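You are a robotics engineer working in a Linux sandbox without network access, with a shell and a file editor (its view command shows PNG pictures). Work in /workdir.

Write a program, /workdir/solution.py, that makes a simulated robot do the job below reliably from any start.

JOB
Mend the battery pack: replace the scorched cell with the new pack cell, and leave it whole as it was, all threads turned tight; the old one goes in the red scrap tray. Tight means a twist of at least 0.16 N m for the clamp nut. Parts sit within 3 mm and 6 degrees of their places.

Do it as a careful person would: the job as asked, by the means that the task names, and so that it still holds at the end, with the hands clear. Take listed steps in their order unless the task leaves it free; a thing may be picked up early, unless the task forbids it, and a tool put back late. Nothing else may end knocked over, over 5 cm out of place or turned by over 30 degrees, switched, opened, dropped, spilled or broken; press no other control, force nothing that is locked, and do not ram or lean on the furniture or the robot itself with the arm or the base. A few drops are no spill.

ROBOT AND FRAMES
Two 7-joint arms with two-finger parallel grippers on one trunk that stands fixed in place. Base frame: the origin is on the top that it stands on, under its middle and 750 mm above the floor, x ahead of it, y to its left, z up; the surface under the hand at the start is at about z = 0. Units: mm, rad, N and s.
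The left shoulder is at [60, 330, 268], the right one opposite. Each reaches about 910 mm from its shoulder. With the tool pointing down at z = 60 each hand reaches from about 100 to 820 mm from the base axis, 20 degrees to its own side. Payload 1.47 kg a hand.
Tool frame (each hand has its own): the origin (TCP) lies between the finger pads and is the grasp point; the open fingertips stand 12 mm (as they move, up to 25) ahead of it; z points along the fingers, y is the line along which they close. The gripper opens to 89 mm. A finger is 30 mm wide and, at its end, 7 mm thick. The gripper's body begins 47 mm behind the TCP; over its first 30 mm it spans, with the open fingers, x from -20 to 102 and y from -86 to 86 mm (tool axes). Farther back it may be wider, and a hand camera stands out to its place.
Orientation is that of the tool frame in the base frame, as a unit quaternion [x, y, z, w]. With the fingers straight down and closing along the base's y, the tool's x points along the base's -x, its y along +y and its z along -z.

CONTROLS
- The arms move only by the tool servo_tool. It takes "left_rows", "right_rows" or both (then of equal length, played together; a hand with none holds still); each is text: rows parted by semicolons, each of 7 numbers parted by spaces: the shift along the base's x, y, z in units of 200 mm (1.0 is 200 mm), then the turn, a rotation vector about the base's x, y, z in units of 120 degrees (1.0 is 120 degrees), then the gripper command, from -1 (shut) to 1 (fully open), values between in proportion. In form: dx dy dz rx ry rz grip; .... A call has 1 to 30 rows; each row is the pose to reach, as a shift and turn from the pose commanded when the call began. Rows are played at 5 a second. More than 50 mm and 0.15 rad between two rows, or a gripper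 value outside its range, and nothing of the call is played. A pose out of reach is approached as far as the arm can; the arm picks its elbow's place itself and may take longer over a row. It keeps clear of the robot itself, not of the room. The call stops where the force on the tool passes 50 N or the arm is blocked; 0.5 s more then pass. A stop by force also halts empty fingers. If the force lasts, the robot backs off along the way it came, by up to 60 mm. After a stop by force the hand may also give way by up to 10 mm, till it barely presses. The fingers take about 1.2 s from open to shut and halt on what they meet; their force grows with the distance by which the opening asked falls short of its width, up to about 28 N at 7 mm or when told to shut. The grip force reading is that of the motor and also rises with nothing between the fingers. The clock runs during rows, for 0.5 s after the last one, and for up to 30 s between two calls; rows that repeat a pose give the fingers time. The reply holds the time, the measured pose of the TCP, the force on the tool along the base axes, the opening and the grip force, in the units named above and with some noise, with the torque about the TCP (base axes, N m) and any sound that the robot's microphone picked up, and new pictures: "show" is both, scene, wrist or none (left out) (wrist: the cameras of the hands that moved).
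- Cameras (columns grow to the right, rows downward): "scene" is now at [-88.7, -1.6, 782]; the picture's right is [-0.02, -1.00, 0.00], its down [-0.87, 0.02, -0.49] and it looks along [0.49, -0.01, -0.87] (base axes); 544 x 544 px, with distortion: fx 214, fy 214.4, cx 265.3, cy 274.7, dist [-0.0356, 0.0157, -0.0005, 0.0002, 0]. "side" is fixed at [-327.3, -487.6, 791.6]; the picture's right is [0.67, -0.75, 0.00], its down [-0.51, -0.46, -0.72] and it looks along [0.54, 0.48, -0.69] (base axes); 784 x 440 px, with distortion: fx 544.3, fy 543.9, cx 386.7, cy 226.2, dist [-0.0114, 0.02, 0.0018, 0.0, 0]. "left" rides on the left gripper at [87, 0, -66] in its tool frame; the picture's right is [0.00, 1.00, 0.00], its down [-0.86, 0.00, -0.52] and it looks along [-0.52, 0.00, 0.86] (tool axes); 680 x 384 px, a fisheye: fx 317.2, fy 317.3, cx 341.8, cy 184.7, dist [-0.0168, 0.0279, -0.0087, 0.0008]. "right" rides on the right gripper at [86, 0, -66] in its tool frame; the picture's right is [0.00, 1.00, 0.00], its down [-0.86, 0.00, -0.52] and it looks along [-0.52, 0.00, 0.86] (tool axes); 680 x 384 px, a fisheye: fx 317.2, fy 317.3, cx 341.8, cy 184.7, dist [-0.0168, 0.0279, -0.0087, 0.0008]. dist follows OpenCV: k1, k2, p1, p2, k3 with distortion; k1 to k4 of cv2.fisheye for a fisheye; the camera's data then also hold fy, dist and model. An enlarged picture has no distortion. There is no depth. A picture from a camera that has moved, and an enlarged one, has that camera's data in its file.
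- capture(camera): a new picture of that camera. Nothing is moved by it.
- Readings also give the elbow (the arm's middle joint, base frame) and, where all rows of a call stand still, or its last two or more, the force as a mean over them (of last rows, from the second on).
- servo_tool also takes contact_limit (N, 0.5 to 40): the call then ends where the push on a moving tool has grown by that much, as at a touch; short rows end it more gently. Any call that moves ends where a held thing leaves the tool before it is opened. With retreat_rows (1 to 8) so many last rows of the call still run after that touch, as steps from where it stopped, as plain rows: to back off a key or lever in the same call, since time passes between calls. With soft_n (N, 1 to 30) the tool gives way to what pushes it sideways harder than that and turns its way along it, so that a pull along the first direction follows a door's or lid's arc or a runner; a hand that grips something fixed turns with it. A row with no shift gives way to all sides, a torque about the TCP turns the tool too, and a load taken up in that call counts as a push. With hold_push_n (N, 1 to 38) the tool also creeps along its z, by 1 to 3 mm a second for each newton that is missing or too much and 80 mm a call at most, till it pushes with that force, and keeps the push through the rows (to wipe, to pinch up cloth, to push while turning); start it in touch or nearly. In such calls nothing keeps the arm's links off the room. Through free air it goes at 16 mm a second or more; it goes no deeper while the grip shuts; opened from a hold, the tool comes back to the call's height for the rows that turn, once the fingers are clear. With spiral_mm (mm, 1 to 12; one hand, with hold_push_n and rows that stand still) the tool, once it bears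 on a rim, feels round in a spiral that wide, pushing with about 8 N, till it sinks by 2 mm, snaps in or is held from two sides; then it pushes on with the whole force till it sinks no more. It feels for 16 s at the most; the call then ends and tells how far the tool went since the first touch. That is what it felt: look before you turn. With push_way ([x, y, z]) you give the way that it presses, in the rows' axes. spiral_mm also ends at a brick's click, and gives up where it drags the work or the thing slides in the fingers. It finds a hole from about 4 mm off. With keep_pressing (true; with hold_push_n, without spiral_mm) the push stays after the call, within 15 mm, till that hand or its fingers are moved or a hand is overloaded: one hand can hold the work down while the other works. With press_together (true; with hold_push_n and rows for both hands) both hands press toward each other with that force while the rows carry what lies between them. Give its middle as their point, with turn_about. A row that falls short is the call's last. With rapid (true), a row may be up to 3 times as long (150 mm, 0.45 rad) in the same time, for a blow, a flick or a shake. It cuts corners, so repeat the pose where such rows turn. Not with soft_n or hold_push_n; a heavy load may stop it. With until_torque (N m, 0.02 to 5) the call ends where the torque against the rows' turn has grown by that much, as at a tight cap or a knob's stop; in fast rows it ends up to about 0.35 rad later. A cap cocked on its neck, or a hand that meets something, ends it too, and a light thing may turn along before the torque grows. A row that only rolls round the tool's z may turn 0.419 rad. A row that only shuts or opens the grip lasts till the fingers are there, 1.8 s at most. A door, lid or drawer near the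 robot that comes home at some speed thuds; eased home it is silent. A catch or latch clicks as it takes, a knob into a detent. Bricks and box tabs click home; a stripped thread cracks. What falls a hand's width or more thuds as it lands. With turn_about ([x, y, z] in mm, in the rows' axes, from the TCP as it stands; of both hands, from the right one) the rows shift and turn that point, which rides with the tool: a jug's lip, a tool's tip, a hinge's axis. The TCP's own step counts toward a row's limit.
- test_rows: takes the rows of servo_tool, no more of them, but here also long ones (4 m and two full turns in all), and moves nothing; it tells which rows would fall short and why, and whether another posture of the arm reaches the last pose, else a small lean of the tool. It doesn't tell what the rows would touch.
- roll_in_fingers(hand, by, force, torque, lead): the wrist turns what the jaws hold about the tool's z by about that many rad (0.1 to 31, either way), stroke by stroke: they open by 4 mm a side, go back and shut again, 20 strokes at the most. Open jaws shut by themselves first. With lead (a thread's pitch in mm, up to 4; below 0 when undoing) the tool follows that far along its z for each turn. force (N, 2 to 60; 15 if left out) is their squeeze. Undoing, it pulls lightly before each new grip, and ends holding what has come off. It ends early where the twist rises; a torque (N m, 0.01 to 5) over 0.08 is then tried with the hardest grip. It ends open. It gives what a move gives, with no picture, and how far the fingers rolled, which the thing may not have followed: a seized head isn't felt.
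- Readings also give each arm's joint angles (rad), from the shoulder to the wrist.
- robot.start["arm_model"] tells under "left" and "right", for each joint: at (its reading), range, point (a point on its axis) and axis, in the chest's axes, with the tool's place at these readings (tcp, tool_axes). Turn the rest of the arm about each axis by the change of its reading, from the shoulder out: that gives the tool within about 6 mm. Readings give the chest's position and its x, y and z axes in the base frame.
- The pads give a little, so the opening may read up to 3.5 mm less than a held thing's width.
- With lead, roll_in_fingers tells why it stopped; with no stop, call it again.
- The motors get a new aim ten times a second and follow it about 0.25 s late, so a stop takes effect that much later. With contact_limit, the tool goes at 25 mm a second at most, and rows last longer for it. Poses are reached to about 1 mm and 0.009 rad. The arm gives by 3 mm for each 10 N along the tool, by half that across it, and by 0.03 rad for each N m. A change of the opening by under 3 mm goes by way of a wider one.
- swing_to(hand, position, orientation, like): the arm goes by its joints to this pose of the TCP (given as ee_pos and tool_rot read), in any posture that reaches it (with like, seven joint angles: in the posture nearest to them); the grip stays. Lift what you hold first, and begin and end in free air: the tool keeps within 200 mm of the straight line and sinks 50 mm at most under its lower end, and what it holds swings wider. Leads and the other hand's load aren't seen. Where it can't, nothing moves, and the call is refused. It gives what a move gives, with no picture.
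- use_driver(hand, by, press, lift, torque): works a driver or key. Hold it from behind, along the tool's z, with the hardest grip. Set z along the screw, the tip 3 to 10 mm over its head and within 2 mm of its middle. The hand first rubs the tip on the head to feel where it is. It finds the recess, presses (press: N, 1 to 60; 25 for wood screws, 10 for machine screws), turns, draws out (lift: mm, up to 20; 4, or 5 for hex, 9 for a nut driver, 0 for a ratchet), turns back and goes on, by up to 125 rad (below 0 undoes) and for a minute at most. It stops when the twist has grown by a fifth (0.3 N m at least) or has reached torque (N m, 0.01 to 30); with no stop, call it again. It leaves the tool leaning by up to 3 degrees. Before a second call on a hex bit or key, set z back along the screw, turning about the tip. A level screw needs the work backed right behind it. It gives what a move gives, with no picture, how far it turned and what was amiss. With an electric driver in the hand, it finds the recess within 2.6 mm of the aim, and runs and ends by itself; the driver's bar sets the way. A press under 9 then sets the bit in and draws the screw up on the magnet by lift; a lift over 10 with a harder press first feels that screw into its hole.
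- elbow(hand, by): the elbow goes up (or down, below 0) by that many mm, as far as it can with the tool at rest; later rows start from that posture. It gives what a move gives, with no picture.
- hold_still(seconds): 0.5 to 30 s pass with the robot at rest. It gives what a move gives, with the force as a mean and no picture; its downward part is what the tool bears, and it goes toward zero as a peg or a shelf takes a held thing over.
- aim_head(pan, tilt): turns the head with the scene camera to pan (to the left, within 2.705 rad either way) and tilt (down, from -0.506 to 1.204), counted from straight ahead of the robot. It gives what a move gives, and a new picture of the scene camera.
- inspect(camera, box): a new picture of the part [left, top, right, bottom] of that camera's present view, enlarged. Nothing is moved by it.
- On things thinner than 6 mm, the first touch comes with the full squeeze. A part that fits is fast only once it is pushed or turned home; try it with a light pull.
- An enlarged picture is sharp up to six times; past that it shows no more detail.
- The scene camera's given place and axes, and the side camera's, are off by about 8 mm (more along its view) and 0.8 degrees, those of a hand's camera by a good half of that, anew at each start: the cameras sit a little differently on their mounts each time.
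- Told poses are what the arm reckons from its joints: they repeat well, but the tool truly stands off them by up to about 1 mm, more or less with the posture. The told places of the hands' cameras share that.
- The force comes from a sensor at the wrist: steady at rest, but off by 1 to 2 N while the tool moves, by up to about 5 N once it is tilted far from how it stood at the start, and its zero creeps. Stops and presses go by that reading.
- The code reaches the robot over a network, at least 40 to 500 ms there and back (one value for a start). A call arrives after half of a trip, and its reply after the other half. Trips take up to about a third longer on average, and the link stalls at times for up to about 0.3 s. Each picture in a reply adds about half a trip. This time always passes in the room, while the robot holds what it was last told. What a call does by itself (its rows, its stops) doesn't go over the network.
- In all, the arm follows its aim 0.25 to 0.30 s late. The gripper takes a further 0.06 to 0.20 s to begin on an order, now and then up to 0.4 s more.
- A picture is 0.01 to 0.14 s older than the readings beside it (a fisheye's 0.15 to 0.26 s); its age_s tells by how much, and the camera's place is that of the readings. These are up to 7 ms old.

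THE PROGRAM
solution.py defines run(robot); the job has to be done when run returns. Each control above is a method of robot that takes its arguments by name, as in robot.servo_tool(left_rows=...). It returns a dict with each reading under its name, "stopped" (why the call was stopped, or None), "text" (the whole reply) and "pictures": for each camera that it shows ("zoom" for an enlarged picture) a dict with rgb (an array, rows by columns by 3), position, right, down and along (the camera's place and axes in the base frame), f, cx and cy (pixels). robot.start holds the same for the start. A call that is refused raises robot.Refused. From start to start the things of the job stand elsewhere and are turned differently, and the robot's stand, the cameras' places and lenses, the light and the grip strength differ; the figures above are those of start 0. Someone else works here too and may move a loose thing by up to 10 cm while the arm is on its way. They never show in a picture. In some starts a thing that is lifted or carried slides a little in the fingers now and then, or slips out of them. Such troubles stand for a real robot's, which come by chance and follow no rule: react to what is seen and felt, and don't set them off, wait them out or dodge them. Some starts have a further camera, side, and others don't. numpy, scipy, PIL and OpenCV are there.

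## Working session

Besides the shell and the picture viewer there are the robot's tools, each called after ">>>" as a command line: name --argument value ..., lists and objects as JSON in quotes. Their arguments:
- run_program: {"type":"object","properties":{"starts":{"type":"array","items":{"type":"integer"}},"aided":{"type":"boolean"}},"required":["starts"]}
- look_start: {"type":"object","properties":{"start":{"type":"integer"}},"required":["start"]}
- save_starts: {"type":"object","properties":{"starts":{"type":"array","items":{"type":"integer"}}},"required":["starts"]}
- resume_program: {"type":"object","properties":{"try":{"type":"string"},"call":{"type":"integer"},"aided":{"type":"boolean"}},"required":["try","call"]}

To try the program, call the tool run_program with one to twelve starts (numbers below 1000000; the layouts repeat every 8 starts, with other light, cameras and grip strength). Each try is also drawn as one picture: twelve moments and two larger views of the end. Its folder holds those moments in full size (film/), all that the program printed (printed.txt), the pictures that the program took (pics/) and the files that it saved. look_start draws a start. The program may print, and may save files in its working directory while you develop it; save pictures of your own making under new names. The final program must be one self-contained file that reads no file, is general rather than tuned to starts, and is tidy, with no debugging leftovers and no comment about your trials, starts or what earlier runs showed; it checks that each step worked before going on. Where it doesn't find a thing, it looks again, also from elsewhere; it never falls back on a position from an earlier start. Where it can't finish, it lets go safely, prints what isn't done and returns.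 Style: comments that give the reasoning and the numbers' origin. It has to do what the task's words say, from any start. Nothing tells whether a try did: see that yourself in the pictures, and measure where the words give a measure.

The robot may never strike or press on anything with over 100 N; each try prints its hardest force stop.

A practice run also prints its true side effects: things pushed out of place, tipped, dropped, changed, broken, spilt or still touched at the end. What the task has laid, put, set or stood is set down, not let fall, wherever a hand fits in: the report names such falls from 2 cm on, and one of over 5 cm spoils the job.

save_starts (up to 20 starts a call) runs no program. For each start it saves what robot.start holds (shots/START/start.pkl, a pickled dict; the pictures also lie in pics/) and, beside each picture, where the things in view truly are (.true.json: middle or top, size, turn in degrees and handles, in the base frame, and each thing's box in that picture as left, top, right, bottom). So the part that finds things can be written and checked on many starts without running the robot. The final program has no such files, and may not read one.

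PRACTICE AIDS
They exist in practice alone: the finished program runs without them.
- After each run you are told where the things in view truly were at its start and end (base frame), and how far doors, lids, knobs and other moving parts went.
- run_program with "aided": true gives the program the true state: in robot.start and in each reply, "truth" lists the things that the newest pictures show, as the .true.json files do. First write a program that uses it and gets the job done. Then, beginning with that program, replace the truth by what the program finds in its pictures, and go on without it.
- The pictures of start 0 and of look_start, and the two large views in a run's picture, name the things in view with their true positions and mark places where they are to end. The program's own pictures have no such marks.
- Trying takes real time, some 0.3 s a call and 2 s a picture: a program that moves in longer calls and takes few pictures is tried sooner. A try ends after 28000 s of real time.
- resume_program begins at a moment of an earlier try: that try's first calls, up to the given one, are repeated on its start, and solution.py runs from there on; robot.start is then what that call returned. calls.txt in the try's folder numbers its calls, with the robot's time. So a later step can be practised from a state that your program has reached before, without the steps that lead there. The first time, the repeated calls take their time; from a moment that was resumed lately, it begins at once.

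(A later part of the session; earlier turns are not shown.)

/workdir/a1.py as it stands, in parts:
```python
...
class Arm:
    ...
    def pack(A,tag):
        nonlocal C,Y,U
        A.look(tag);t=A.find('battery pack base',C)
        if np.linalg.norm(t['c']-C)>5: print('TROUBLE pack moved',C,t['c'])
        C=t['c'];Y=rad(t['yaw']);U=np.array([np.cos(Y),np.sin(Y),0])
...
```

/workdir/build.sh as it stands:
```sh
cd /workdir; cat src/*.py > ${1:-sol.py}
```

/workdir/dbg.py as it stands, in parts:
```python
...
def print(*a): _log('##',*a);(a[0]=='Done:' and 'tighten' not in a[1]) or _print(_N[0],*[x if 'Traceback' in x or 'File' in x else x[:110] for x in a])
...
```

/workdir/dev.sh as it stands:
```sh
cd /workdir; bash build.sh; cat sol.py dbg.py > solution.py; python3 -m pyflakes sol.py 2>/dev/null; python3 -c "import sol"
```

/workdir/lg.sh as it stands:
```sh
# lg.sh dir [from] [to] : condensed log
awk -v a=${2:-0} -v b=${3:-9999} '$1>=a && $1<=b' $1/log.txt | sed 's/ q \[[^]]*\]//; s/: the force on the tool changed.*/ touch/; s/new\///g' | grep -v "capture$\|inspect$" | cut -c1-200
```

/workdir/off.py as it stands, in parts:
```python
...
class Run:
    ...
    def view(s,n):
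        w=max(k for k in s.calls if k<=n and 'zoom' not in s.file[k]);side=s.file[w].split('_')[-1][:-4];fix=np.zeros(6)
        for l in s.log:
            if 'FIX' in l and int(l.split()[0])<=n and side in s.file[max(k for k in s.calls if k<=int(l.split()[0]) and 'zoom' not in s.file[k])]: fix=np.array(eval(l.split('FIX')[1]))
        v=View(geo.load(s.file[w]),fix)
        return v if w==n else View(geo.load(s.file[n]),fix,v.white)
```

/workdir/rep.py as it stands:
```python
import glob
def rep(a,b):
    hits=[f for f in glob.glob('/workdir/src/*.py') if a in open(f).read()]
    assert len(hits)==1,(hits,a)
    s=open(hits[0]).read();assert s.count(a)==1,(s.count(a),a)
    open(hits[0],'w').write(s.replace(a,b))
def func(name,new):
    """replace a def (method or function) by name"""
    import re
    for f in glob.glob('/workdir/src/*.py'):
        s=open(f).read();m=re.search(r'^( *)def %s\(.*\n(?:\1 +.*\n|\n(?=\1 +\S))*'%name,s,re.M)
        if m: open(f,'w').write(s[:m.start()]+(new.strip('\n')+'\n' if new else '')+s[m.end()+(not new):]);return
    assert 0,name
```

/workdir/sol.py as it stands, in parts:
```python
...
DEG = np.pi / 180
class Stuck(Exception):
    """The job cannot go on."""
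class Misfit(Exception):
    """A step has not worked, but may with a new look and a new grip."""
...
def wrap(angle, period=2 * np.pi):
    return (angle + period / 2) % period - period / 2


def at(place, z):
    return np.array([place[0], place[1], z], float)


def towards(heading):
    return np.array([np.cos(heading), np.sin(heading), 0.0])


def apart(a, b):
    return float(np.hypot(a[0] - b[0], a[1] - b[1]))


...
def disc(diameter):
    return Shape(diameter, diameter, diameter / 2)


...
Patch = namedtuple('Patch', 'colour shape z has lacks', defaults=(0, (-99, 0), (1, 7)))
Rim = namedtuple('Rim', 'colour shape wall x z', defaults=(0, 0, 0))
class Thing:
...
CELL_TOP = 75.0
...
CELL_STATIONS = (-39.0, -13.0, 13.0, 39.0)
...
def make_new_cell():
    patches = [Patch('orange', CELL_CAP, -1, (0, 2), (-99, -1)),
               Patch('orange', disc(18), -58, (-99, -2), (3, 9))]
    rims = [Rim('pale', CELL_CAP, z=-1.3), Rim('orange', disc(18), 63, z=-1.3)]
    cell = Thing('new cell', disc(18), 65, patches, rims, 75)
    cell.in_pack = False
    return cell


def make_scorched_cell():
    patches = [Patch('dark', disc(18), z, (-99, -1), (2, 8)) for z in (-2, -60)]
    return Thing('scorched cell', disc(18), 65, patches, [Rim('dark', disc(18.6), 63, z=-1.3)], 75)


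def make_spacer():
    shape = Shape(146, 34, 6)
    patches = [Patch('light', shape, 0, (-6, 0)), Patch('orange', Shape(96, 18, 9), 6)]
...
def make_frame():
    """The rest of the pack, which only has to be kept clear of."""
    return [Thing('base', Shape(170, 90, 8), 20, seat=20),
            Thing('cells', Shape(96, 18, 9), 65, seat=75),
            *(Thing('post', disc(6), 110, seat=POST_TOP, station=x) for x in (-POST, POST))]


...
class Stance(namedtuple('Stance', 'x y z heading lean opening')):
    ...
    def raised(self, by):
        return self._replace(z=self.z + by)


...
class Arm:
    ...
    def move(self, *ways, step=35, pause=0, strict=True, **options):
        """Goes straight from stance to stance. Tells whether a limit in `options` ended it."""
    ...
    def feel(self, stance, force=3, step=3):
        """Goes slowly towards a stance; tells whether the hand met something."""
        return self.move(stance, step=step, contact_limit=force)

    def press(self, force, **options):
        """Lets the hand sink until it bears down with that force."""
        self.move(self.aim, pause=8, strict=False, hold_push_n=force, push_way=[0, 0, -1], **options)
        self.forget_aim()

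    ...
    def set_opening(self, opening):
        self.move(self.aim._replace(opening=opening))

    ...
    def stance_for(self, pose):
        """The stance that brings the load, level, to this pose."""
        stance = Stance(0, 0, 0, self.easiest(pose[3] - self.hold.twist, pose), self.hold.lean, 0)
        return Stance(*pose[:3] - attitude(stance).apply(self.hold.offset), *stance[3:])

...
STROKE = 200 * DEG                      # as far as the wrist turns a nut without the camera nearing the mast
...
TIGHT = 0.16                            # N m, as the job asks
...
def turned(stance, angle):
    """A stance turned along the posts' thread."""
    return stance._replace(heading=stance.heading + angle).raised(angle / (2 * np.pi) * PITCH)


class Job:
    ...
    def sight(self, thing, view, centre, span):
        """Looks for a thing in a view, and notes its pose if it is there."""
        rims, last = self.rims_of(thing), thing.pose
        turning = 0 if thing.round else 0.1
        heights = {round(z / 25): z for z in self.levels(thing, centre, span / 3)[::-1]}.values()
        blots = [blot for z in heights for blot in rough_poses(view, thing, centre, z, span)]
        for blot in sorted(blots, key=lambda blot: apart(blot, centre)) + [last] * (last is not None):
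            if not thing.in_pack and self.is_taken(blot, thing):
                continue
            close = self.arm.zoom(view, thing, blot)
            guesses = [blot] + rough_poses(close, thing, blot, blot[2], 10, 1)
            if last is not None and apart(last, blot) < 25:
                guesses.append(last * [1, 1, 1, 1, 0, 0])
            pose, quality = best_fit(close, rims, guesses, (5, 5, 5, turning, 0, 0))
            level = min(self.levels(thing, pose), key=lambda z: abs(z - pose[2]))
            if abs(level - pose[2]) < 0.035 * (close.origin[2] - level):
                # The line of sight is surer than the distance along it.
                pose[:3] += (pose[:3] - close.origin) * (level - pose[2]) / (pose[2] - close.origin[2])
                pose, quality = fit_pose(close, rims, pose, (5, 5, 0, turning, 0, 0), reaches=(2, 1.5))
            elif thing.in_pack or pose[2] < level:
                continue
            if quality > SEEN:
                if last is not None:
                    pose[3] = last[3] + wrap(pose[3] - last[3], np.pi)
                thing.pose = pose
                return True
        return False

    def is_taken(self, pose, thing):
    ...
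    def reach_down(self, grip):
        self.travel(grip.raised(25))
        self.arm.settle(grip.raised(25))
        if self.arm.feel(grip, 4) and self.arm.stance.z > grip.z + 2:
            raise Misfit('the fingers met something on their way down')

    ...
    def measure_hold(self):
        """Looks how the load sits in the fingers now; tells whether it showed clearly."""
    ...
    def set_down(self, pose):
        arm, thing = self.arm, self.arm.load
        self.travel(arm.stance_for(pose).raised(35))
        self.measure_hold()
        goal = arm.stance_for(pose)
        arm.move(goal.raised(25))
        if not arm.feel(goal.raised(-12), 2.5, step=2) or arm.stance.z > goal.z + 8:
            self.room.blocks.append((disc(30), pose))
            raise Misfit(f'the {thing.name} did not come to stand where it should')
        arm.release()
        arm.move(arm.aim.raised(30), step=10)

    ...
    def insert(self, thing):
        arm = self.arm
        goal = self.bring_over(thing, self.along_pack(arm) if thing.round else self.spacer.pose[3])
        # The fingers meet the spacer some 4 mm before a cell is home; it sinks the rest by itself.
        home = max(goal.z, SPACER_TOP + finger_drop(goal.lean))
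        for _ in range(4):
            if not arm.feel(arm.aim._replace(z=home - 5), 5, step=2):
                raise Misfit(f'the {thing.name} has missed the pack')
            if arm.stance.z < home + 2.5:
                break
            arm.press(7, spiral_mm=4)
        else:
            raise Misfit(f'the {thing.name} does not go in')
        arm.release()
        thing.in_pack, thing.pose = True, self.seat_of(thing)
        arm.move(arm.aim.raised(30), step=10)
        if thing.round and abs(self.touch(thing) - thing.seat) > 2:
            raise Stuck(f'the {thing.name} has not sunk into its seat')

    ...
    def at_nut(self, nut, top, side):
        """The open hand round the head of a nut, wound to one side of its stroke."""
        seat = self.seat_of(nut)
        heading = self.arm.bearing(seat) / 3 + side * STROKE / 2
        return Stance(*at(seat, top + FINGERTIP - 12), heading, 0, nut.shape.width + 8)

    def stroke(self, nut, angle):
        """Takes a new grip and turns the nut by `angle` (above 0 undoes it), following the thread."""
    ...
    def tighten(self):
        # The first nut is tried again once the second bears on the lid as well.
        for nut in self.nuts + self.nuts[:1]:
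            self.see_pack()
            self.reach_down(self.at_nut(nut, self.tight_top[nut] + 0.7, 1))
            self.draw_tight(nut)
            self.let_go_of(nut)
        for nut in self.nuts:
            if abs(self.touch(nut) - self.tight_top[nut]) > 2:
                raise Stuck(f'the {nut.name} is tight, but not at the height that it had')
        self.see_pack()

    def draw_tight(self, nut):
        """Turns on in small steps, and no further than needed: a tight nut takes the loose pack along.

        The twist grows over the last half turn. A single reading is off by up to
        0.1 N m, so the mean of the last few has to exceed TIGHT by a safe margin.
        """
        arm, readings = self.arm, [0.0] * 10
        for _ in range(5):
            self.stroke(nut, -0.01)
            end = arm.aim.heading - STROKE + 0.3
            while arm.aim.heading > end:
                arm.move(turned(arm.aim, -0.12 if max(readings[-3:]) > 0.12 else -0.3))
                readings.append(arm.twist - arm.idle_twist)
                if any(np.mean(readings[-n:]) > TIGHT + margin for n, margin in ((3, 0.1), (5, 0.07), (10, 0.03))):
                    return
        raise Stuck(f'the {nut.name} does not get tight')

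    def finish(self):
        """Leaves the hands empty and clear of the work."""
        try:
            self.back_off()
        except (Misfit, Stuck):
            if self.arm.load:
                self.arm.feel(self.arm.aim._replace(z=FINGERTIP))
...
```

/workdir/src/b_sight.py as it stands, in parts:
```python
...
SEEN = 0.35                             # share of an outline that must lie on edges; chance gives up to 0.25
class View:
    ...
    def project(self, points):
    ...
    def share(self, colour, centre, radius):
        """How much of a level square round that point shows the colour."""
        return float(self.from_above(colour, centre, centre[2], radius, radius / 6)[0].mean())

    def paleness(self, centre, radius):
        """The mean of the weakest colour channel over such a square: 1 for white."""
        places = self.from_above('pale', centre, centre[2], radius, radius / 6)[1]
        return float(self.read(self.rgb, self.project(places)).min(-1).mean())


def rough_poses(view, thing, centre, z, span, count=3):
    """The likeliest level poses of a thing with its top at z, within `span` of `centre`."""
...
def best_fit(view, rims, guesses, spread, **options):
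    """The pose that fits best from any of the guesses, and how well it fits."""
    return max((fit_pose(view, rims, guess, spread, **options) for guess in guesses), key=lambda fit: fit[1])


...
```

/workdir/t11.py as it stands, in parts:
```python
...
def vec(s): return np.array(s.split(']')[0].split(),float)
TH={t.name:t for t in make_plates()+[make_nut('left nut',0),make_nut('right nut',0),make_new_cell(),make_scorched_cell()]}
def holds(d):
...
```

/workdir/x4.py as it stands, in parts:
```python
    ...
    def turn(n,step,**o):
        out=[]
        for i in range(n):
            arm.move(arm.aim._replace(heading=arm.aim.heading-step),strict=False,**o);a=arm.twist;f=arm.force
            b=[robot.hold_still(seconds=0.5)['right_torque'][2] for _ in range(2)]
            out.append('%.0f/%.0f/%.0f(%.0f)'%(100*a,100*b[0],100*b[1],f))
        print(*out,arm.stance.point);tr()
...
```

View /workdir/m.png

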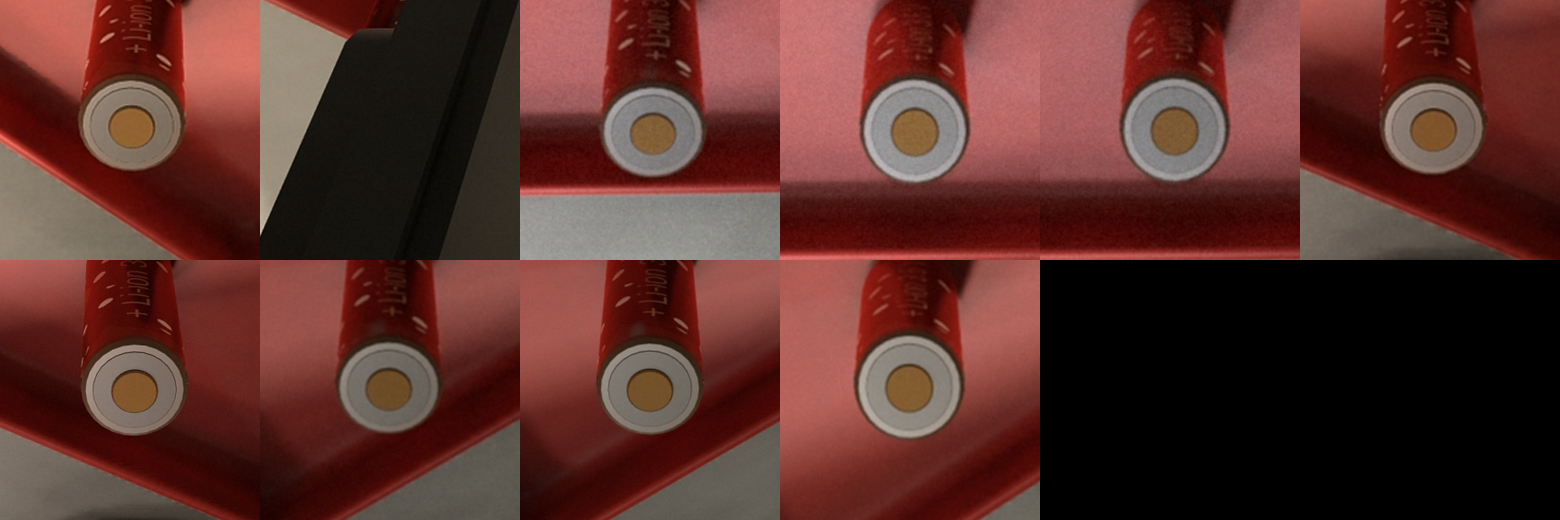

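```bash
cd /workdir && cat > e.py <<'E'
from rep import *
func('make_scorched_cell','''def make_scorched_cell():
    """Its black skin mirrors what is round it, but its pole is always tarnished."""
    pole = disc(8)
    patches = [Patch('orange', pole, 0, (-99, -0.5), (1, 4)), Patch('pale', pole, -1, (1, 4), (-99, -0.5))]
    rims = [Rim('orange', pole, 1), Rim('pale', disc(17.2), z=-1.3), Rim('dark', disc(18.6), 63, z=-1.3)]
    return Thing('scorched cell', disc(18), 65, patches, rims, CELL_TOP)
''')
rep("patches, rims, 75)","patches, rims, CELL_TOP)")
rep("65, seat=75)","65, seat=CELL_TOP)")
rep("""        for blot in sorted(blots, key=lambda blot: apart(blot, centre)) + [last] * (last is not None):
""","""        best = SEEN
        for blot in sorted(blots, key=lambda blot: apart(blot, centre)) + [last] * (last is not None):
""")
rep("""            if quality > SEEN:
                if last is not None:
                    pose[3] = last[3] + wrap(pose[3] - last[3], np.pi)
                thing.pose = pose
                return True
        return False
""","""            if quality > best:
                if last is not None:
                    pose[3] = last[3] + wrap(pose[3] - last[3], np.pi)
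                thing.pose, best = pose, quality
            # Things that merely resemble it stay under this.
            if best > 0.6:
                break
        return best > SEEN
""")
E
python3 e.py; bash build.sh; cat > t10.py <<'E'
from off import *
T={38:(199,-300),39:(222,-372),41:(190,-347),43:(205,-348)}
c=make_scorched_cell()
for s in T:
    r=Run(f'runs/027_start{s}');n0=[int(l.split()[0]) for l in r.log if 'SIGHT scorched' in l][0];got=0
    for n in r.calls:
        if n>n0-8 and got<7:
            v=r.view(n);p=v.project(np.array([*T[s],69.]));sc=v.lens['f']/np.linalg.norm(v.origin-[*T[s],69])
            if (p>15*sc).all() and (p<np.array(v.rgb.shape[1::-1])-15*sc).all():
                got+=1;z='zoom' in r.file[n];ps=rough_poses(v,c,T[s],69,10 if z else 220)
                out=[(p[:2]-T[s]).tolist() for p in ps]
                if z and ps:
                    p,q=best_fit(v,c.rims,ps[:1],(5,5,5,0,0,0));out=(p[:3]-[*T[s],69],'%.2f'%q)
                print(s,n,'zoom' if z else 'wide','%.0f'%v.origin[2],out)
E
python3 t10.py; python3 t11.py scorched 026 | cut -c5-; cat > t13.py <<'E'
from off import *
for d in sorted(glob.glob('runs/026*')+glob.glob('runs/023*')):
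    r=Run(d);ls=[l for l in r.log if 'SIGHT spacer [' in l]
    if not ls: continue
    l=ls[0];n=int(l.split()[0]);p=np.array(l.split('[')[1].split(']')[0].split(),float)
    w=max(k for k in r.calls if k<=n and 'zoom' not in r.file[k]);v=r.view(w);P=[at(p[:3]+x*towards(p[3]*DEG),75) for x in CELL_STATIONS]
    print(d[5:],np.array([v.paleness(q,5) for q in P]),np.array([v.share('orange',q,2.5) for q in P]))
E
python3 t13.py
```

```text
38 230 wide 241 [[1.0, 0.0], [-174.0, 44.0], [-80.0, -140.0]]
38 231 zoom 240 (array([ 0.24, -0.06,  0.29]), '0.71')
38 233 wide 240 [[1.0, 0.0], [-175.0, 23.0], [-202.0, 24.0]]
38 237 wide 214 [[-155.0, -85.0], [-128.0, -80.0], [-129.0, 107.0]]
38 242 wide 227 [[1.0, 0.0], [-166.0, 45.0], [-165.0, -149.0]]
38 246 wide 378 [[1.0, 1.0], [-210.0, 27.0], [-101.0, -158.0]]
38 249 wide 214 [[-127.0, -79.0], [-127.0, 106.0], [59.0, -205.0]]
39 236 wide 247 [[-1.0, 0.0], [-194.0, 117.0], [-102.0, -181.0]]
39 237 zoom 247 (array([-1.05, -0.12,  0.4 ]), '0.71')
39 239 wide 247 [[0.0, 0.0], [-102.0, -181.0], [-194.0, 117.0]]
39 242 wide 233 [[-1.0, 0.0], [-87.0, -185.0], [-167.0, -43.0]]
39 245 wide 233 [[0.0, 0.0], [-98.0, -190.0], [-180.0, -70.0]]
39 251 wide 398 [[0.0, 0.0], [-121.0, -106.0], [-6.0, -178.0]]
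39 252 zoom 398 (array([-0.96, -0.5 , -1.17]), '0.58')
41 233 wide 245 [[0.0, 0.0], [-170.0, 88.0], [-190.0, 96.0]]
41 234 zoom 245 (array([-0.44, -0.46,  0.1 ]), '0.75')
41 236 wide 246 [[0.0, 0.0], [-75.0, -199.0], [-75.0, -111.0]]
41 239 zoom 246 (array([-0.78, -0.58,  0.04]), '0.75')
41 314 wide 156 [[-16.0, -2.0], [-18.0, 50.0], [30.0, -27.0]]
41 339 wide 157 [[14.0, -18.0], [-49.0, 16.0], [-189.0, 146.0]]
41 365 wide 159 [[15.0, 6.0], [70.0, -91.0], [-5.0, -50.0]]
43 234 wide 255 [[0.0, 1.0], [-183.0, 87.0], [-182.0, -37.0]]
43 235 zoom 255 (array([0.05, 0.28, 0.37]), '0.67')
43 237 wide 257 [[0.0, 0.0], [-88.0, -200.0], [17.0, -175.0]]
43 241 zoom 257 (array([-0.79,  0.23, -0.89]), '0.71')
43 243 wide 395 [[1.0, 1.0], [-216.0, -114.0], [-106.0, -123.0]]
43 244 zoom 395 (array([-0.21,  0.23, -1.55]), '0.61')
43 247 zoom 395 (array([-0.13,  0.3 , -1.73]), '0.58')
start38 227 scorched cell  lean -20 prior [ 0.2 -0.4 -0.8] fit [-6.4 -1.1 -3.   0. ] q [0.43 0.51 0.6 ]
start39 230 scorched cell  lean -20 prior [ 0.3  0.2 -0.3] fit [-5.2  2.2 -2.2 -3.1] q [0.42 0.44 0.61]
start40 231 scorched cell  lean -20 prior [-0.7 -0.3 -0.4] fit [-1.  -0.6  0.1  0. ] q [0.49 0.46 0.67]
start41 233 scorched cell  lean -20 prior [-0.3 -0.4 -0.3] fit [-0.7 -0.6  0.5  0. ] q [0.42 0.47 0.64]
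start42 225 scorched cell  lean -20 prior [-0.3  0.3  0. ] fit [-0.5  0.2  0.5  0. ] q [0.51 0.49 0.68]
start43 230 scorched cell  lean -20 prior [ 0.6 -0.2  0.1] fit [-5.6  0.4 -1.7 -3.8] q [0.43 0.46 0.65]
start44 228 scorched cell  lean -20 prior [-0.6 -0.7  0. ] fit [-0.7 -0.7  0.3  0. ] q [0.49 0.47 0.67]
start45 229 scorched cell  lean -20 prior [ 1.  -0.2  0.1] fit [-0.7 -0.3  0.1  0. ] q [0.46 0.49 0.67]
start46 228 scorched cell  lean -20 prior [-1.   0.4 -0.8] fit [-6.3 -0.8 -1.5 -4.1] q [0.32 0.39 0.56]
start47 233 scorched cell  lean -20 prior [-0.5 -0.4 -0.4] fit [-8.4  2.1 -4.2  0. ] q [0.39 0.47 0.62]
023_start30 [0.8  0.15 0.61 0.69] [0. 1. 0. 0.]
023_start31 [0.53 0.19 0.77 0.93] [0. 1. 0. 0.]
023_start33 [0.65 0.13 0.73 0.98] [0. 1. 0. 0.]
023_start34 [0.8  0.16 0.68 0.76] [0. 1. 0. 0.]
023_start35 [0.71 0.1  0.65 0.96] [0. 1. 0. 0.]
023_start36 [0.84 0.21 0.74 0.67] [0. 1. 0. 0.]
023_start37 [0.86 0.15 0.58 0.85] [0. 1. 0. 0.]
026_start38 [0.76 0.17 0.64 0.79] [0. 1. 0. 0.]
026_start39 [0.8  0.15 0.72 1.  ] [0. 1. 0. 0.]
026_start40 [0.78 0.14 0.71 0.93] [0. 1. 0. 0.]
026_start41 [0.8  0.11 0.62 1.04] [0. 1. 0. 0.]
026_start42 [0.85 0.16 0.65 0.84] [0. 1. 0. 0.]
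026_start43 [0.78 0.1  0.65 0.91] [0. 1. 0. 0.]
026_start44 [0.78 0.21 0.62 0.54] [0. 1. 0. 0.]
026_start45 [0.86 0.19 0.81 0.96] [0. 1. 0. 0.]
026_start46 [0.74 0.16 0.61 0.63] [0. 1. 0. 0.]
026_start47 [0.79 0.1  0.67 1.06] [0. 1. 0. 0.]
```

```bash
cd /workdir && cat > e.py <<'E'
from rep import *
rep("Rim('pale', disc(17.2), z=-1.3), Rim('dark', disc(18.6), 63, z=-1.3)]","Rim('pale', disc(17.2), z=-1.3)]")
rep("""        self.measure_hold()
        goal = arm.stance_for(pose)
""","""        # A plate may have tipped in the fingers; nuts and cells hang straight.
        if not thing.round:
            self.measure_hold()
        goal = arm.stance_for(pose)
""")
E
python3 e.py; bash dev.sh; python3 t10.py | grep zoom; bash lg.sh runs/027_start41 240 600 | grep "SIGHT\|HOLD\|TOUCH\|##\|draw_tight\|press" | cut -c1-150 | awk '!/draw_tight/ || 1' | sed 's/tighten\/draw_tight/dt/' | grep -v " dt" | head -90
```

```text
38 231 zoom 240 (array([-0.21, -0.13, -0.6 ]), '1.00')
39 237 zoom 247 (array([-1.19, -0.11,  0.08]), '0.90')
39 252 zoom 398 (array([-1.09, -0.45, -1.61]), '0.88')
41 234 zoom 245 (array([-0.6 , -0.44, -0.26]), '0.98')
41 239 zoom 246 (array([-1.45, -0.56, -1.34]), '0.98')
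43 235 zoom 255 (array([-0.28,  0.34, -0.26]), '0.88')
43 241 zoom 257 (array([-1.1 ,  0.25, -1.49]), '1.00')
43 244 zoom 395 (array([-0.24,  0.23, -1.65]), '0.92')
43 247 zoom 395 (array([-0.19,  0.32, -1.96]), '0.90')
243 t528 SIGHT spacer [129.4 48.1 64. 96.6 0. ] 0.72 0.72 0.72 0.69 ERR [0.4 2.1 0. ] 0.6 tilt 0
246 t533 SIGHT new cell [168.6 326.8 65. 0. 0. ] 0.71 0.71 0.60 0.69 ERR [-1.4 0.8 -4. ] 0.0 tilt 0
255 t539 SIGHT new cell [169.8 326.5 69. 0. 0. ] 0.60 0.62 0.62 0.50 ERR [-0.2 0.5 0. ] 0.0 tilt 0
265 t557 HOLD new cell [ 1.1 0.4 14.7] [ 0. -30.] 0.52 0.60 0.17 0.10 0.21 ERR [0.5 0.6 0.2] 0.0 tilt 1
269 t577 install/insert/press l [133.6 30.2 93.2] f [ 0.3 -0.8 5.2] tq 0.01 w 18.4 g 28.2 stopped in row 9 (left hand): it sank and bears again, or is
277 t592 TOUCH new cell 74.2
280 t594 SIGHT spacer [130.1 48.2 64. 97. 0. ] 0.29 0.28 0.86 0.87 ERR [0.1 1.2 0. ] -0.0 tilt 0
280 t594 ## Done: fitting the new cell
284 t605 SIGHT spacer [129.6 46.3 64. 96.4 0. ] 0.75 0.75 0.75 0.71 ERR [-0.4 -0.7 0. ] -0.6 tilt 0
287 t612 SIGHT bus bar [ 487. -654.7 6. 0.2 0. ] 0.95 0.95 0.94 0.94 ERR [0. 0.3 0. ] 0.2 tilt 0
291 t615 SIGHT bus bar [ 486.9 -654.8 6. 0.2 0. ] 0.97 0.97 0.97 0.95 ERR [-0.1 0.2 0. ] 0.2 tilt 0
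301 t636 HOLD bus bar [ 0.7 -0.6 19.4] [-0.1 0. ] 0.85 0.88 0.73 0.56 0.85 ERR [-0.3 -1.2 -0.4] -0.2 tilt 0
305 t657 install/insert/press r [134.9 38.1 100. ] f [-0.6 -0.6 4.5] tq 0.12 w 17.9 g 28.1  ['the right tool went since the first touch: [4.7, -8.4, -
311 t663 SIGHT bus bar [134.2 38.2 81. 98.4 0. ] 0.94 0.94 0.64 0.95 ERR [ 0.2 -0.8 0. ] -0.6 tilt 0
311 t663 ## Done: fitting the bus bar
315 t672 SIGHT pressure pad [ 509.2 -533.3 8. -90. 0. ] 0.97 0.97 0.97 0.97 ERR [ 0.2 -0.3 0. ] 0.0 tilt 0
319 t674 SIGHT pressure pad [ 509.6 -533.6 8. -90. 0. ] 0.96 0.96 0.96 0.96 ERR [ 0.6 -0.6 0. ] 0.0 tilt 0
330 t696 HOLD pressure pad [ 0.2 -0.3 18.3] [-0.2 0. ] 0.78 0.79 0.70 0.51 0.36 ERR [-0.1 0.3 -0. ] -0.1 tilt 0
330 t696 PRIOR pressure pad ERR [-0.3 0.3 0.1] 0.2 tilt 0
337 t709 SIGHT pressure pad [134.7 38.9 89. 98. 0. ] 0.81 0.81 0.81 0.80 ERR [-0.3 -0.1 0. ] 0.0 tilt 0
337 t709 ## Done: fitting the pressure pad
340 t717 SIGHT protection board [ 438.3 -534. 8. -90.3 0. ] 0.94 0.94 0.94 0.95 ERR [ 0.3 0. -3. ] -0.3 tilt 0
344 t720 SIGHT protection board [ 438.1 -533.7 8. -90.3 0. ] 0.90 0.90 0.91 0.90 ERR [ 0.1 0.3 -3. ] -0.3 tilt 0
356 t743 HOLD protection board [ 0.4 -0.3 17.9] [-0.2 0. ] 0.82 0.90 0.32 0.27 0.45 ERR [-0.4 -0.1 -2.5] -0.2 tilt 0
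363 t755 SIGHT protection board [135. 38.6 97. 98.4 0. ] 0.90 0.90 0.91 0.91 ERR [ 0. -0.4 -3. ] -0.6 tilt 0
363 t755 ## Done: fitting the protection board
366 t761 SIGHT lid [ 378.6 -331.2 10. 90.1 0. ] 0.97 0.97 0.97 0.97 ERR [ 0.6 -0.2 0. ] 0.1 tilt 0
370 t764 SIGHT lid [ 378.4 -331.1 10. 90.1 0. ] 0.96 0.96 0.97 0.97 ERR [ 0.4 -0.1 0. ] 0.1 tilt 0
380 t782 HOLD lid [-0.4 -0.4 15.9] [-0.3 0. ] 0.92 0.94 0.51 0.52 0.39 ERR [-0.4 -0.5 -0.5] 0.2 tilt 0
387 t793 SIGHT lid [134.8 39.3 107. 98.3 0. ] 0.85 0.85 0.88 0.88 ERR [-0.2 -0.7 0. ] -0.7 tilt 0
387 t793 ## Done: fitting the lid
390 t799 SIGHT right nut [ 306.3 -355. 15. 0. 0. ] 0.88 0.88 0.88 0.88 ERR [ 0.3 -1. 0. ] 0.0 tilt 0
394 t801 SIGHT right nut [ 306.4 -354.7 15. 0. 0. ] 0.88 0.88 0.88 0.88 ERR [ 0.4 -0.7 0. ] 0.0 tilt 0
404 t819 HOLD right nut [ 0.7 -0.2 11. ] [0. 0.] 0.92 0.92 0.12 0.17 0.08 ERR [-0.1 -0.3 0.1] 0.0 tilt 0
407 t827 screw_on/start_thread/press r [144.5 -25.1 138.9] f [-0.3 -1.4 4.1] tq -0.02 w 25.5 g 27.9  
417 t855 SIGHT lid [135.5 38.6 107. 98.5 0. ] 0.75 0.75 0.76 0.75 ERR [ 0.5 -0.4 0. ] -0.5 tilt 0
423 t866 TOUCH right nut 125.7
439 t921 SIGHT lid [135.3 37.5 107. 99.2 0. ] 0.78 0.78 0.78 0.79 ERR [ 0.3 -0.5 0. ] 0.2 tilt 0
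445 t933 TOUCH right nut 122.2
445 t933 ## Done: screwing on the right nut
448 t938 SIGHT left nut [ 281.8 -437.9 15. 180. 0. ] 0.92 0.92 0.92 0.88 ERR [-0.2 -0.9 0. ] 0.0 tilt 0
452 t940 SIGHT left nut [ 281.8 -438.2 15. 180. 0. ] 0.92 0.92 0.92 0.88 ERR [-0.2 -1.2 0. ] 0.0 tilt 0
462 t959 HOLD left nut [ 0.1 -0.3 11.1] [0. 0.] 0.62 0.83 0.08 0.17 0.12 ERR [ 0.1 -0.5 -0. ] 0.0 tilt 1
465 t968 screw_on/start_thread/press r [125.3 100.8 138.7] f [ 0.2 -1.1 4. ] tq 0.03 w 25.3 g 28.0  
475 t995 SIGHT lid [135.5 37.5 107. 99.2 0. ] 0.69 0.69 0.69 0.69 ERR [ 0.5 -0.5 0. ] 0.2 tilt 0
481 t1006 TOUCH left nut 126.0
497 t1064 SIGHT lid [135.2 37.7 107. 99.1 0. ] 0.69 0.69 0.71 0.70 ERR [ 0.2 -0.3 0. ] 0.1 tilt 0
503 t1076 TOUCH left nut 121.9
503 t1076 ## Done: screwing on the left nut
506 t1079 SIGHT lid [135.3 37.8 107. 99.1 0. ] 0.66 0.66 0.66 0.66 ERR [ 0.3 -0.2 0. ] 0.1 tilt 0
534 t1123 SIGHT lid [135.4 37.5 107. 99. 0. ] 0.76 0.76 0.77 0.73 ERR [ 0.4 -0.5 -1. ] -0.0 tilt 0
573 t1178 SIGHT lid [141.1 38.8 107. 92.1 0. ] 0.71 0.71 0.23 0.71 ERR [ 0.1 -0.2 0. ] 0.1 tilt 0
588 t1205 TOUCH left nut 121.4
593 t1215 TOUCH right nut 121.4
596 t1217 SIGHT lid [141.2 38.3 107. 91.7 0. ] 0.79 0.79 0.79 0.79 ERR [ 0.2 -0.7 0. ] -0.3 tilt 0
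596 t1217 ## Done: tightening the nuts
```

```bash
cd /workdir && bash lg.sh runs/027_start41 266 272 | cut -c1-330; grep "^30[2-7] " runs/027_start41/log.txt | sed 's/ q \[[^]]*\]//' | cut -c1-330; awk '$1>506 && /draw_tight/ {printf "%s%s ", ($3 ~ /stroke/ ? "\n"$1" S:" : ""), $0 ~ / tq / ? gensub(/.* tq ([^ ]*) .*/,"\\1",1) : ""}' runs/027_start41/log.txt; grep TOUCH runs/027_start41/log.txt | head -2
```

```text
266 t559 install/insert/bring_over/settle l [131.6 29. 201.9] f [ 0.5 0. -0.7] tq 0.02 w 18.4 g 28.0  
267 t566 install/insert/feel l [131.5 28.9 143. ] f [ 0.3 -0.2 -0.4] tq 0.01 w 18.4 g 27.3  
268 t571 install/insert/feel l [131.6 29.2 103.1] f [0.5 0.4 0. ] tq 0.01 w 18.4 g 27.9 stopped in row 23 (left hand) touch
269 t577 install/insert/press l [133.6 30.2 93.2] f [ 0.3 -0.8 5.2] tq 0.01 w 18.4 g 28.2 stopped in row 9 (left hand): it sank and bears again, or is held from two sides; the commanded pose is now th
270 t578 install/insert/feel l [133.4 30.1 93.2] f [0.5 0.4 0.4] tq 0.03 w 18.4 g 27.3 stopped in row 3 (left hand) touch
271 t580 install/insert/release/set_opening l [133.4 30.1 93.1] f [ 0.6 -0.1 -0.2] tq 0.03 w 26.0 g 0.1  
272 t582 install/insert l [133.3 29.7 123.6] f [ 0. 0.1 -0.2] tq -0.02 w 26.0 g 0.0  
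302 t638 install/insert/bring_over/settle r [130.1 44.8 149.1] f [ 0.2 0.1 -1.1] tq 0.0 w 17.9 g 27.8  
303 t639 install/insert/bring_over/settle r [130.2 46.8 149. ] f [ 0.3 0.1 -0.8] tq 0.0 w 17.9 g 28.8  
304 t641 install/insert/feel r [130.1 46.2 142.5] f [ 0.1 -0.1 -0.9] tq 0.01 w 17.9 g 27.9 stopped in row 6 (right hand): the force on the tool changed by as much as was asked; the commanded pose now l 
305 t657 install/insert/press r [134.9 38.1 100. ] f [-0.6 -0.6 4.5] tq 0.12 w 17.9 g 28.1  ['the right tool went since the first touch: [4.7, -8.4, -0.4]']
306 t658 install/insert/feel r [134.7 38. 100. ] f [2.1 2.2 0. ] tq 0.13 w 17.9 g 28.3 stopped in row 3 (right hand): the force on the tool changed by as much as was asked; the commanded pose now l 
307 t660 install/insert/release/set_opening r [133.6 35.7 100.2] f [0.4 0.1 0.3] tq 0.02 w 25.5 g 0.1  

510 S:0.02 -0.01 0.03 0.02 -0.02 0.04 -0.01 0.04 0.05 0.05 0.04 0.04 
522 S:0.06 0.09 0.14 0.1 0.22 0.26 0.28 0.3 
539 S:0.05 0.03 0.03 0.03 0.07 0.07 0.06 0.1 0.07 0.04 0.07 -0.01 
551 S:0.13 0.15 0.15 0.11 0.16 0.18 0.19 0.17 0.2 0.22 0.2 0.21 0.16 0.22 0.16 0.18 0.31 0.32 
577 S:0.17 0.35 0.29 0.23 58 t91 TOUCH left nut 121.4
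96 t213 TOUCH right nut 121.5
```

```bash
cd /workdir && grep "^55[0-2] " runs/027_start41/log.txt | cut -c1-200; sed -n 549,553p runs/027_start41/calls.txt; cat > x5.py <<'E'

def run(robot):
    a=Arm(robot,'right');a.aim=a.aim._replace(opening=0)
    f=open('log.txt','w')
    def tr():
        t=robot.capture(camera='right')['truth']
        return [(x['name'][:7],x['centre'][:2],x['yaw']) for x in t if x['name'] in('clamp nut','pack lid')]
    f.write(f'{tr()}\n')
    a.move(a.aim.raised(-2.0))
    for k in range(3):
        for i in range(9):
            a.move(turned(a.aim,-0.12));f.write('%.2f/%.0f '%(a.twist,a.force))
        f.write(f'\n{a.stance.heading/DEG:.0f} {tr()}\n')
    f.close()
E
cat sol.py x5.py > solution.py
```

```text
550 t1149 tighten/draw_tight r [145.1 -25.5 134.3] f [ 0.3 1.3 -0.3] tq -0.01 w 24.8 g 28.5 q [ 0.5 -0.5 0.8 2.7 0.5 0.9 2.1]  
551 t1153 tighten/draw_tight/stroke r [145.4 -26. 134.5] f [ 1.2 0.3 -0.1] tq 0.13 w 25.5 g 27.5 q [ 1.1 -0.4 0.2 2.7 0.1 0.8 -1. ]  
552 t1155 tighten/draw_tight r [145.3 -26. 134.4] f [-0.4 -0.7 0.7] tq 0.15 w 25.5 g 28.0 q [ 1.1 -0.4 0.2 2.7 0.1 0.8 -0.7]  
549 1147.4 s servo_tool
550 1148.8 s servo_tool
551 1153.4 s servo_tool
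552 1154.8 s servo_tool
553 1155.8 s servo_tool
```

>>> resume_program --try "runs/027_start41" --call 551 --aided true

```text
start 41: the program ran to its end; ended at 1183 s after 32 calls; force stops 0; side effects: pack nut1 is still touched; picture: runs/028_start41/film.png
truly, at the start (base frame, mm): battery pack base middle [131.0, 45.0, 59.0], turned -83.0 degrees; pack cell middle [126.0, 83.0, 42.0], turned -83.0 degrees; pack cell middle [129.0, 58.0, 42.0], turned -83.0 degrees; pack cell middle [170.0, 326.0, 37.0], turned -86.0 degrees; pack cell middle [136.0, 6.0, 42.0], turned -83.0 degrees; cell spacer middle [131.0, 45.0, 60.0], turned -83.0 degrees; copper bus bar middle [131.0, 45.0, 78.0], turned -83.0 degrees; pressure pad middle [131.0, 45.0, 85.0], turned -83.0 degrees; protection board middle [131.0, 45.0, 94.0], turned -83.0 degrees; pack lid middle [131.0, 45.0, 102.0], turned -83.0 degrees; clamp nut middle [123.0, 108.0, 114.0], turned -83.0 degrees; clamp nut middle [139.0, -19.0, 114.0], turned -83.0 degrees; scorched cell middle [132.0, 32.0, 42.0], turned -83.0 degrees; red scrap tray top [189.0, -347.0, 4.0], turned -124.0 degrees; leaflet middle [318.0, 15.0, 133.0], turned -90.0 degrees; dust blower middle [328.0, 335.0, 56.0], turned -85.0 degrees
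truly, at the end (base frame, mm): battery pack base middle [135.0, 38.0, 59.0], turned -81.0 degrees; pack cell middle [129.0, 76.0, 42.0], turned -81.0 degrees; pack cell middle [133.0, 51.0, 42.0], turned -81.0 degrees; pack cell middle [137.0, 25.0, 42.0], turned -162.0 degrees; pack cell middle [141.0, -1.0, 42.0], turned -82.0 degrees; cell spacer middle [135.0, 38.0, 60.0], turned -81.0 degrees; copper bus bar middle [135.0, 37.0, 78.0], turned -81.0 degrees; pressure pad middle [135.0, 37.0, 85.0], turned -82.0 degrees; protection board middle [135.0, 37.0, 94.0], turned -81.0 degrees; pack lid middle [135.0, 38.0, 102.0], turned -81.0 degrees; clamp nut middle [126.0, 101.0, 114.0], turned 46.0 degrees; clamp nut middle [145.0, -26.0, 114.0], turned 144.0 degrees; scorched cell middle [190.0, -347.0, 37.0], turned 173.0 degrees; red scrap tray top [189.0, -347.0, 4.0], turned -124.0 degrees; leaflet middle [318.0, 15.0, 133.0], turned -90.0 degrees; output flange middle [28.0, -185.0, 25.0], turned -102.0 degrees
```

```bash
cd /workdir && cat runs/028_start41/log.txt
```

```text
[('pack li', [135.0, 38.0], -81.0), ('clamp n', [125.0, 101.0], 46.0), ('clamp n', [145.0, -26.0], -110.0)]
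0.12/5 0.15/5 0.13/5 0.15/6 0.14/5 0.13/5 0.18/5 0.13/3 0.17/2 
63 [('pack li', [135.0, 38.0], -81.0), ('clamp n', [125.0, 101.0], 46.0), ('clamp n', [145.0, -26.0], -165.0)]
0.18/4 0.19/3 0.17/3 0.23/4 0.21/3 0.24/4 0.23/4 0.31/4 0.38/3 
1 [('pack li', [135.0, 38.0], -81.0), ('clamp n', [125.0, 101.0], 46.0), ('clamp n', [145.0, -26.0], 144.0)]
0.29/3 0.15/0 0.27/1 0.40/-0 0.33/0 0.23/0 0.09/0 0.37/0 0.34/0 
-61 [('pack li', [135.0, 38.0], -81.0), ('clamp n', [126.0, 101.0], 46.0), ('clamp n', [145.0, -26.0], 144.0)]
```

```bash
cd /workdir && cat > e.py <<'E'
from rep import *
rep("""        for _ in range(4):
            if not arm.feel(arm.aim._replace(z=home - 5), 5, step=2):
                raise Misfit(f'the {thing.name} has missed the pack')
            if arm.stance.z < home + 2.5:
                break
            arm.press(7, spiral_mm=4)
""","""        for _ in range(8):
            before = arm.stance.z
            if not arm.feel(arm.aim._replace(z=home - 5), 5, step=2):
                raise Misfit(f'the {thing.name} has missed the pack')
            if arm.stance.z < home + 2.5:
                break
            # Only a part that is held up is moved about; one that is on the posts would drag the pack.
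            if arm.stance.z > before - 1.5:
                arm.press(7, spiral_mm=4)
""")
rep("""            self.reach_down(self.at_nut(nut, self.tight_top[nut] + 0.7, 1))
            self.draw_tight(nut)
""","""            self.draw_tight(nut)
""")
func('draw_tight','''    def draw_tight(self, nut):
        """Turns on in small steps, and no further than needed.

        The twist grows over the last half turn. A single reading is off by up to
        0.1 N m, so the mean of the last few has to exceed TIGHT by a safe margin.
        """
        arm, readings = self.arm, [0.0] * 16
        grip = self.at_nut(nut, self.tight_top[nut] + 2.5, 1)
        self.reach_down(grip)
        for _ in range(5):
            self.stroke(nut, -0.01)
            # 2 mm lower the arm bears down with 5 N, which keeps the loose pack from turning along.
            arm.move(arm.aim.raised(-2))
            end = arm.aim.heading - STROKE + 0.3
            while arm.aim.heading > end:
                arm.move(turned(arm.aim, -0.12 if max(readings[-3:]) > 0.12 else -0.3))
                readings.append(arm.twist - arm.idle_twist)
                if any(np.mean(readings[-n:]) > TIGHT + margin for n, margin in ((3, 0.11), (6, 0.08), (16, 0.04))):
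                    return
            arm.set_opening(grip.opening)
            arm.move(arm.aim._replace(z=grip.z))
        raise Stuck(f'the {nut.name} does not get tight')
''')
E
python3 e.py; bash dev.sh
```

```text
(no output)
```

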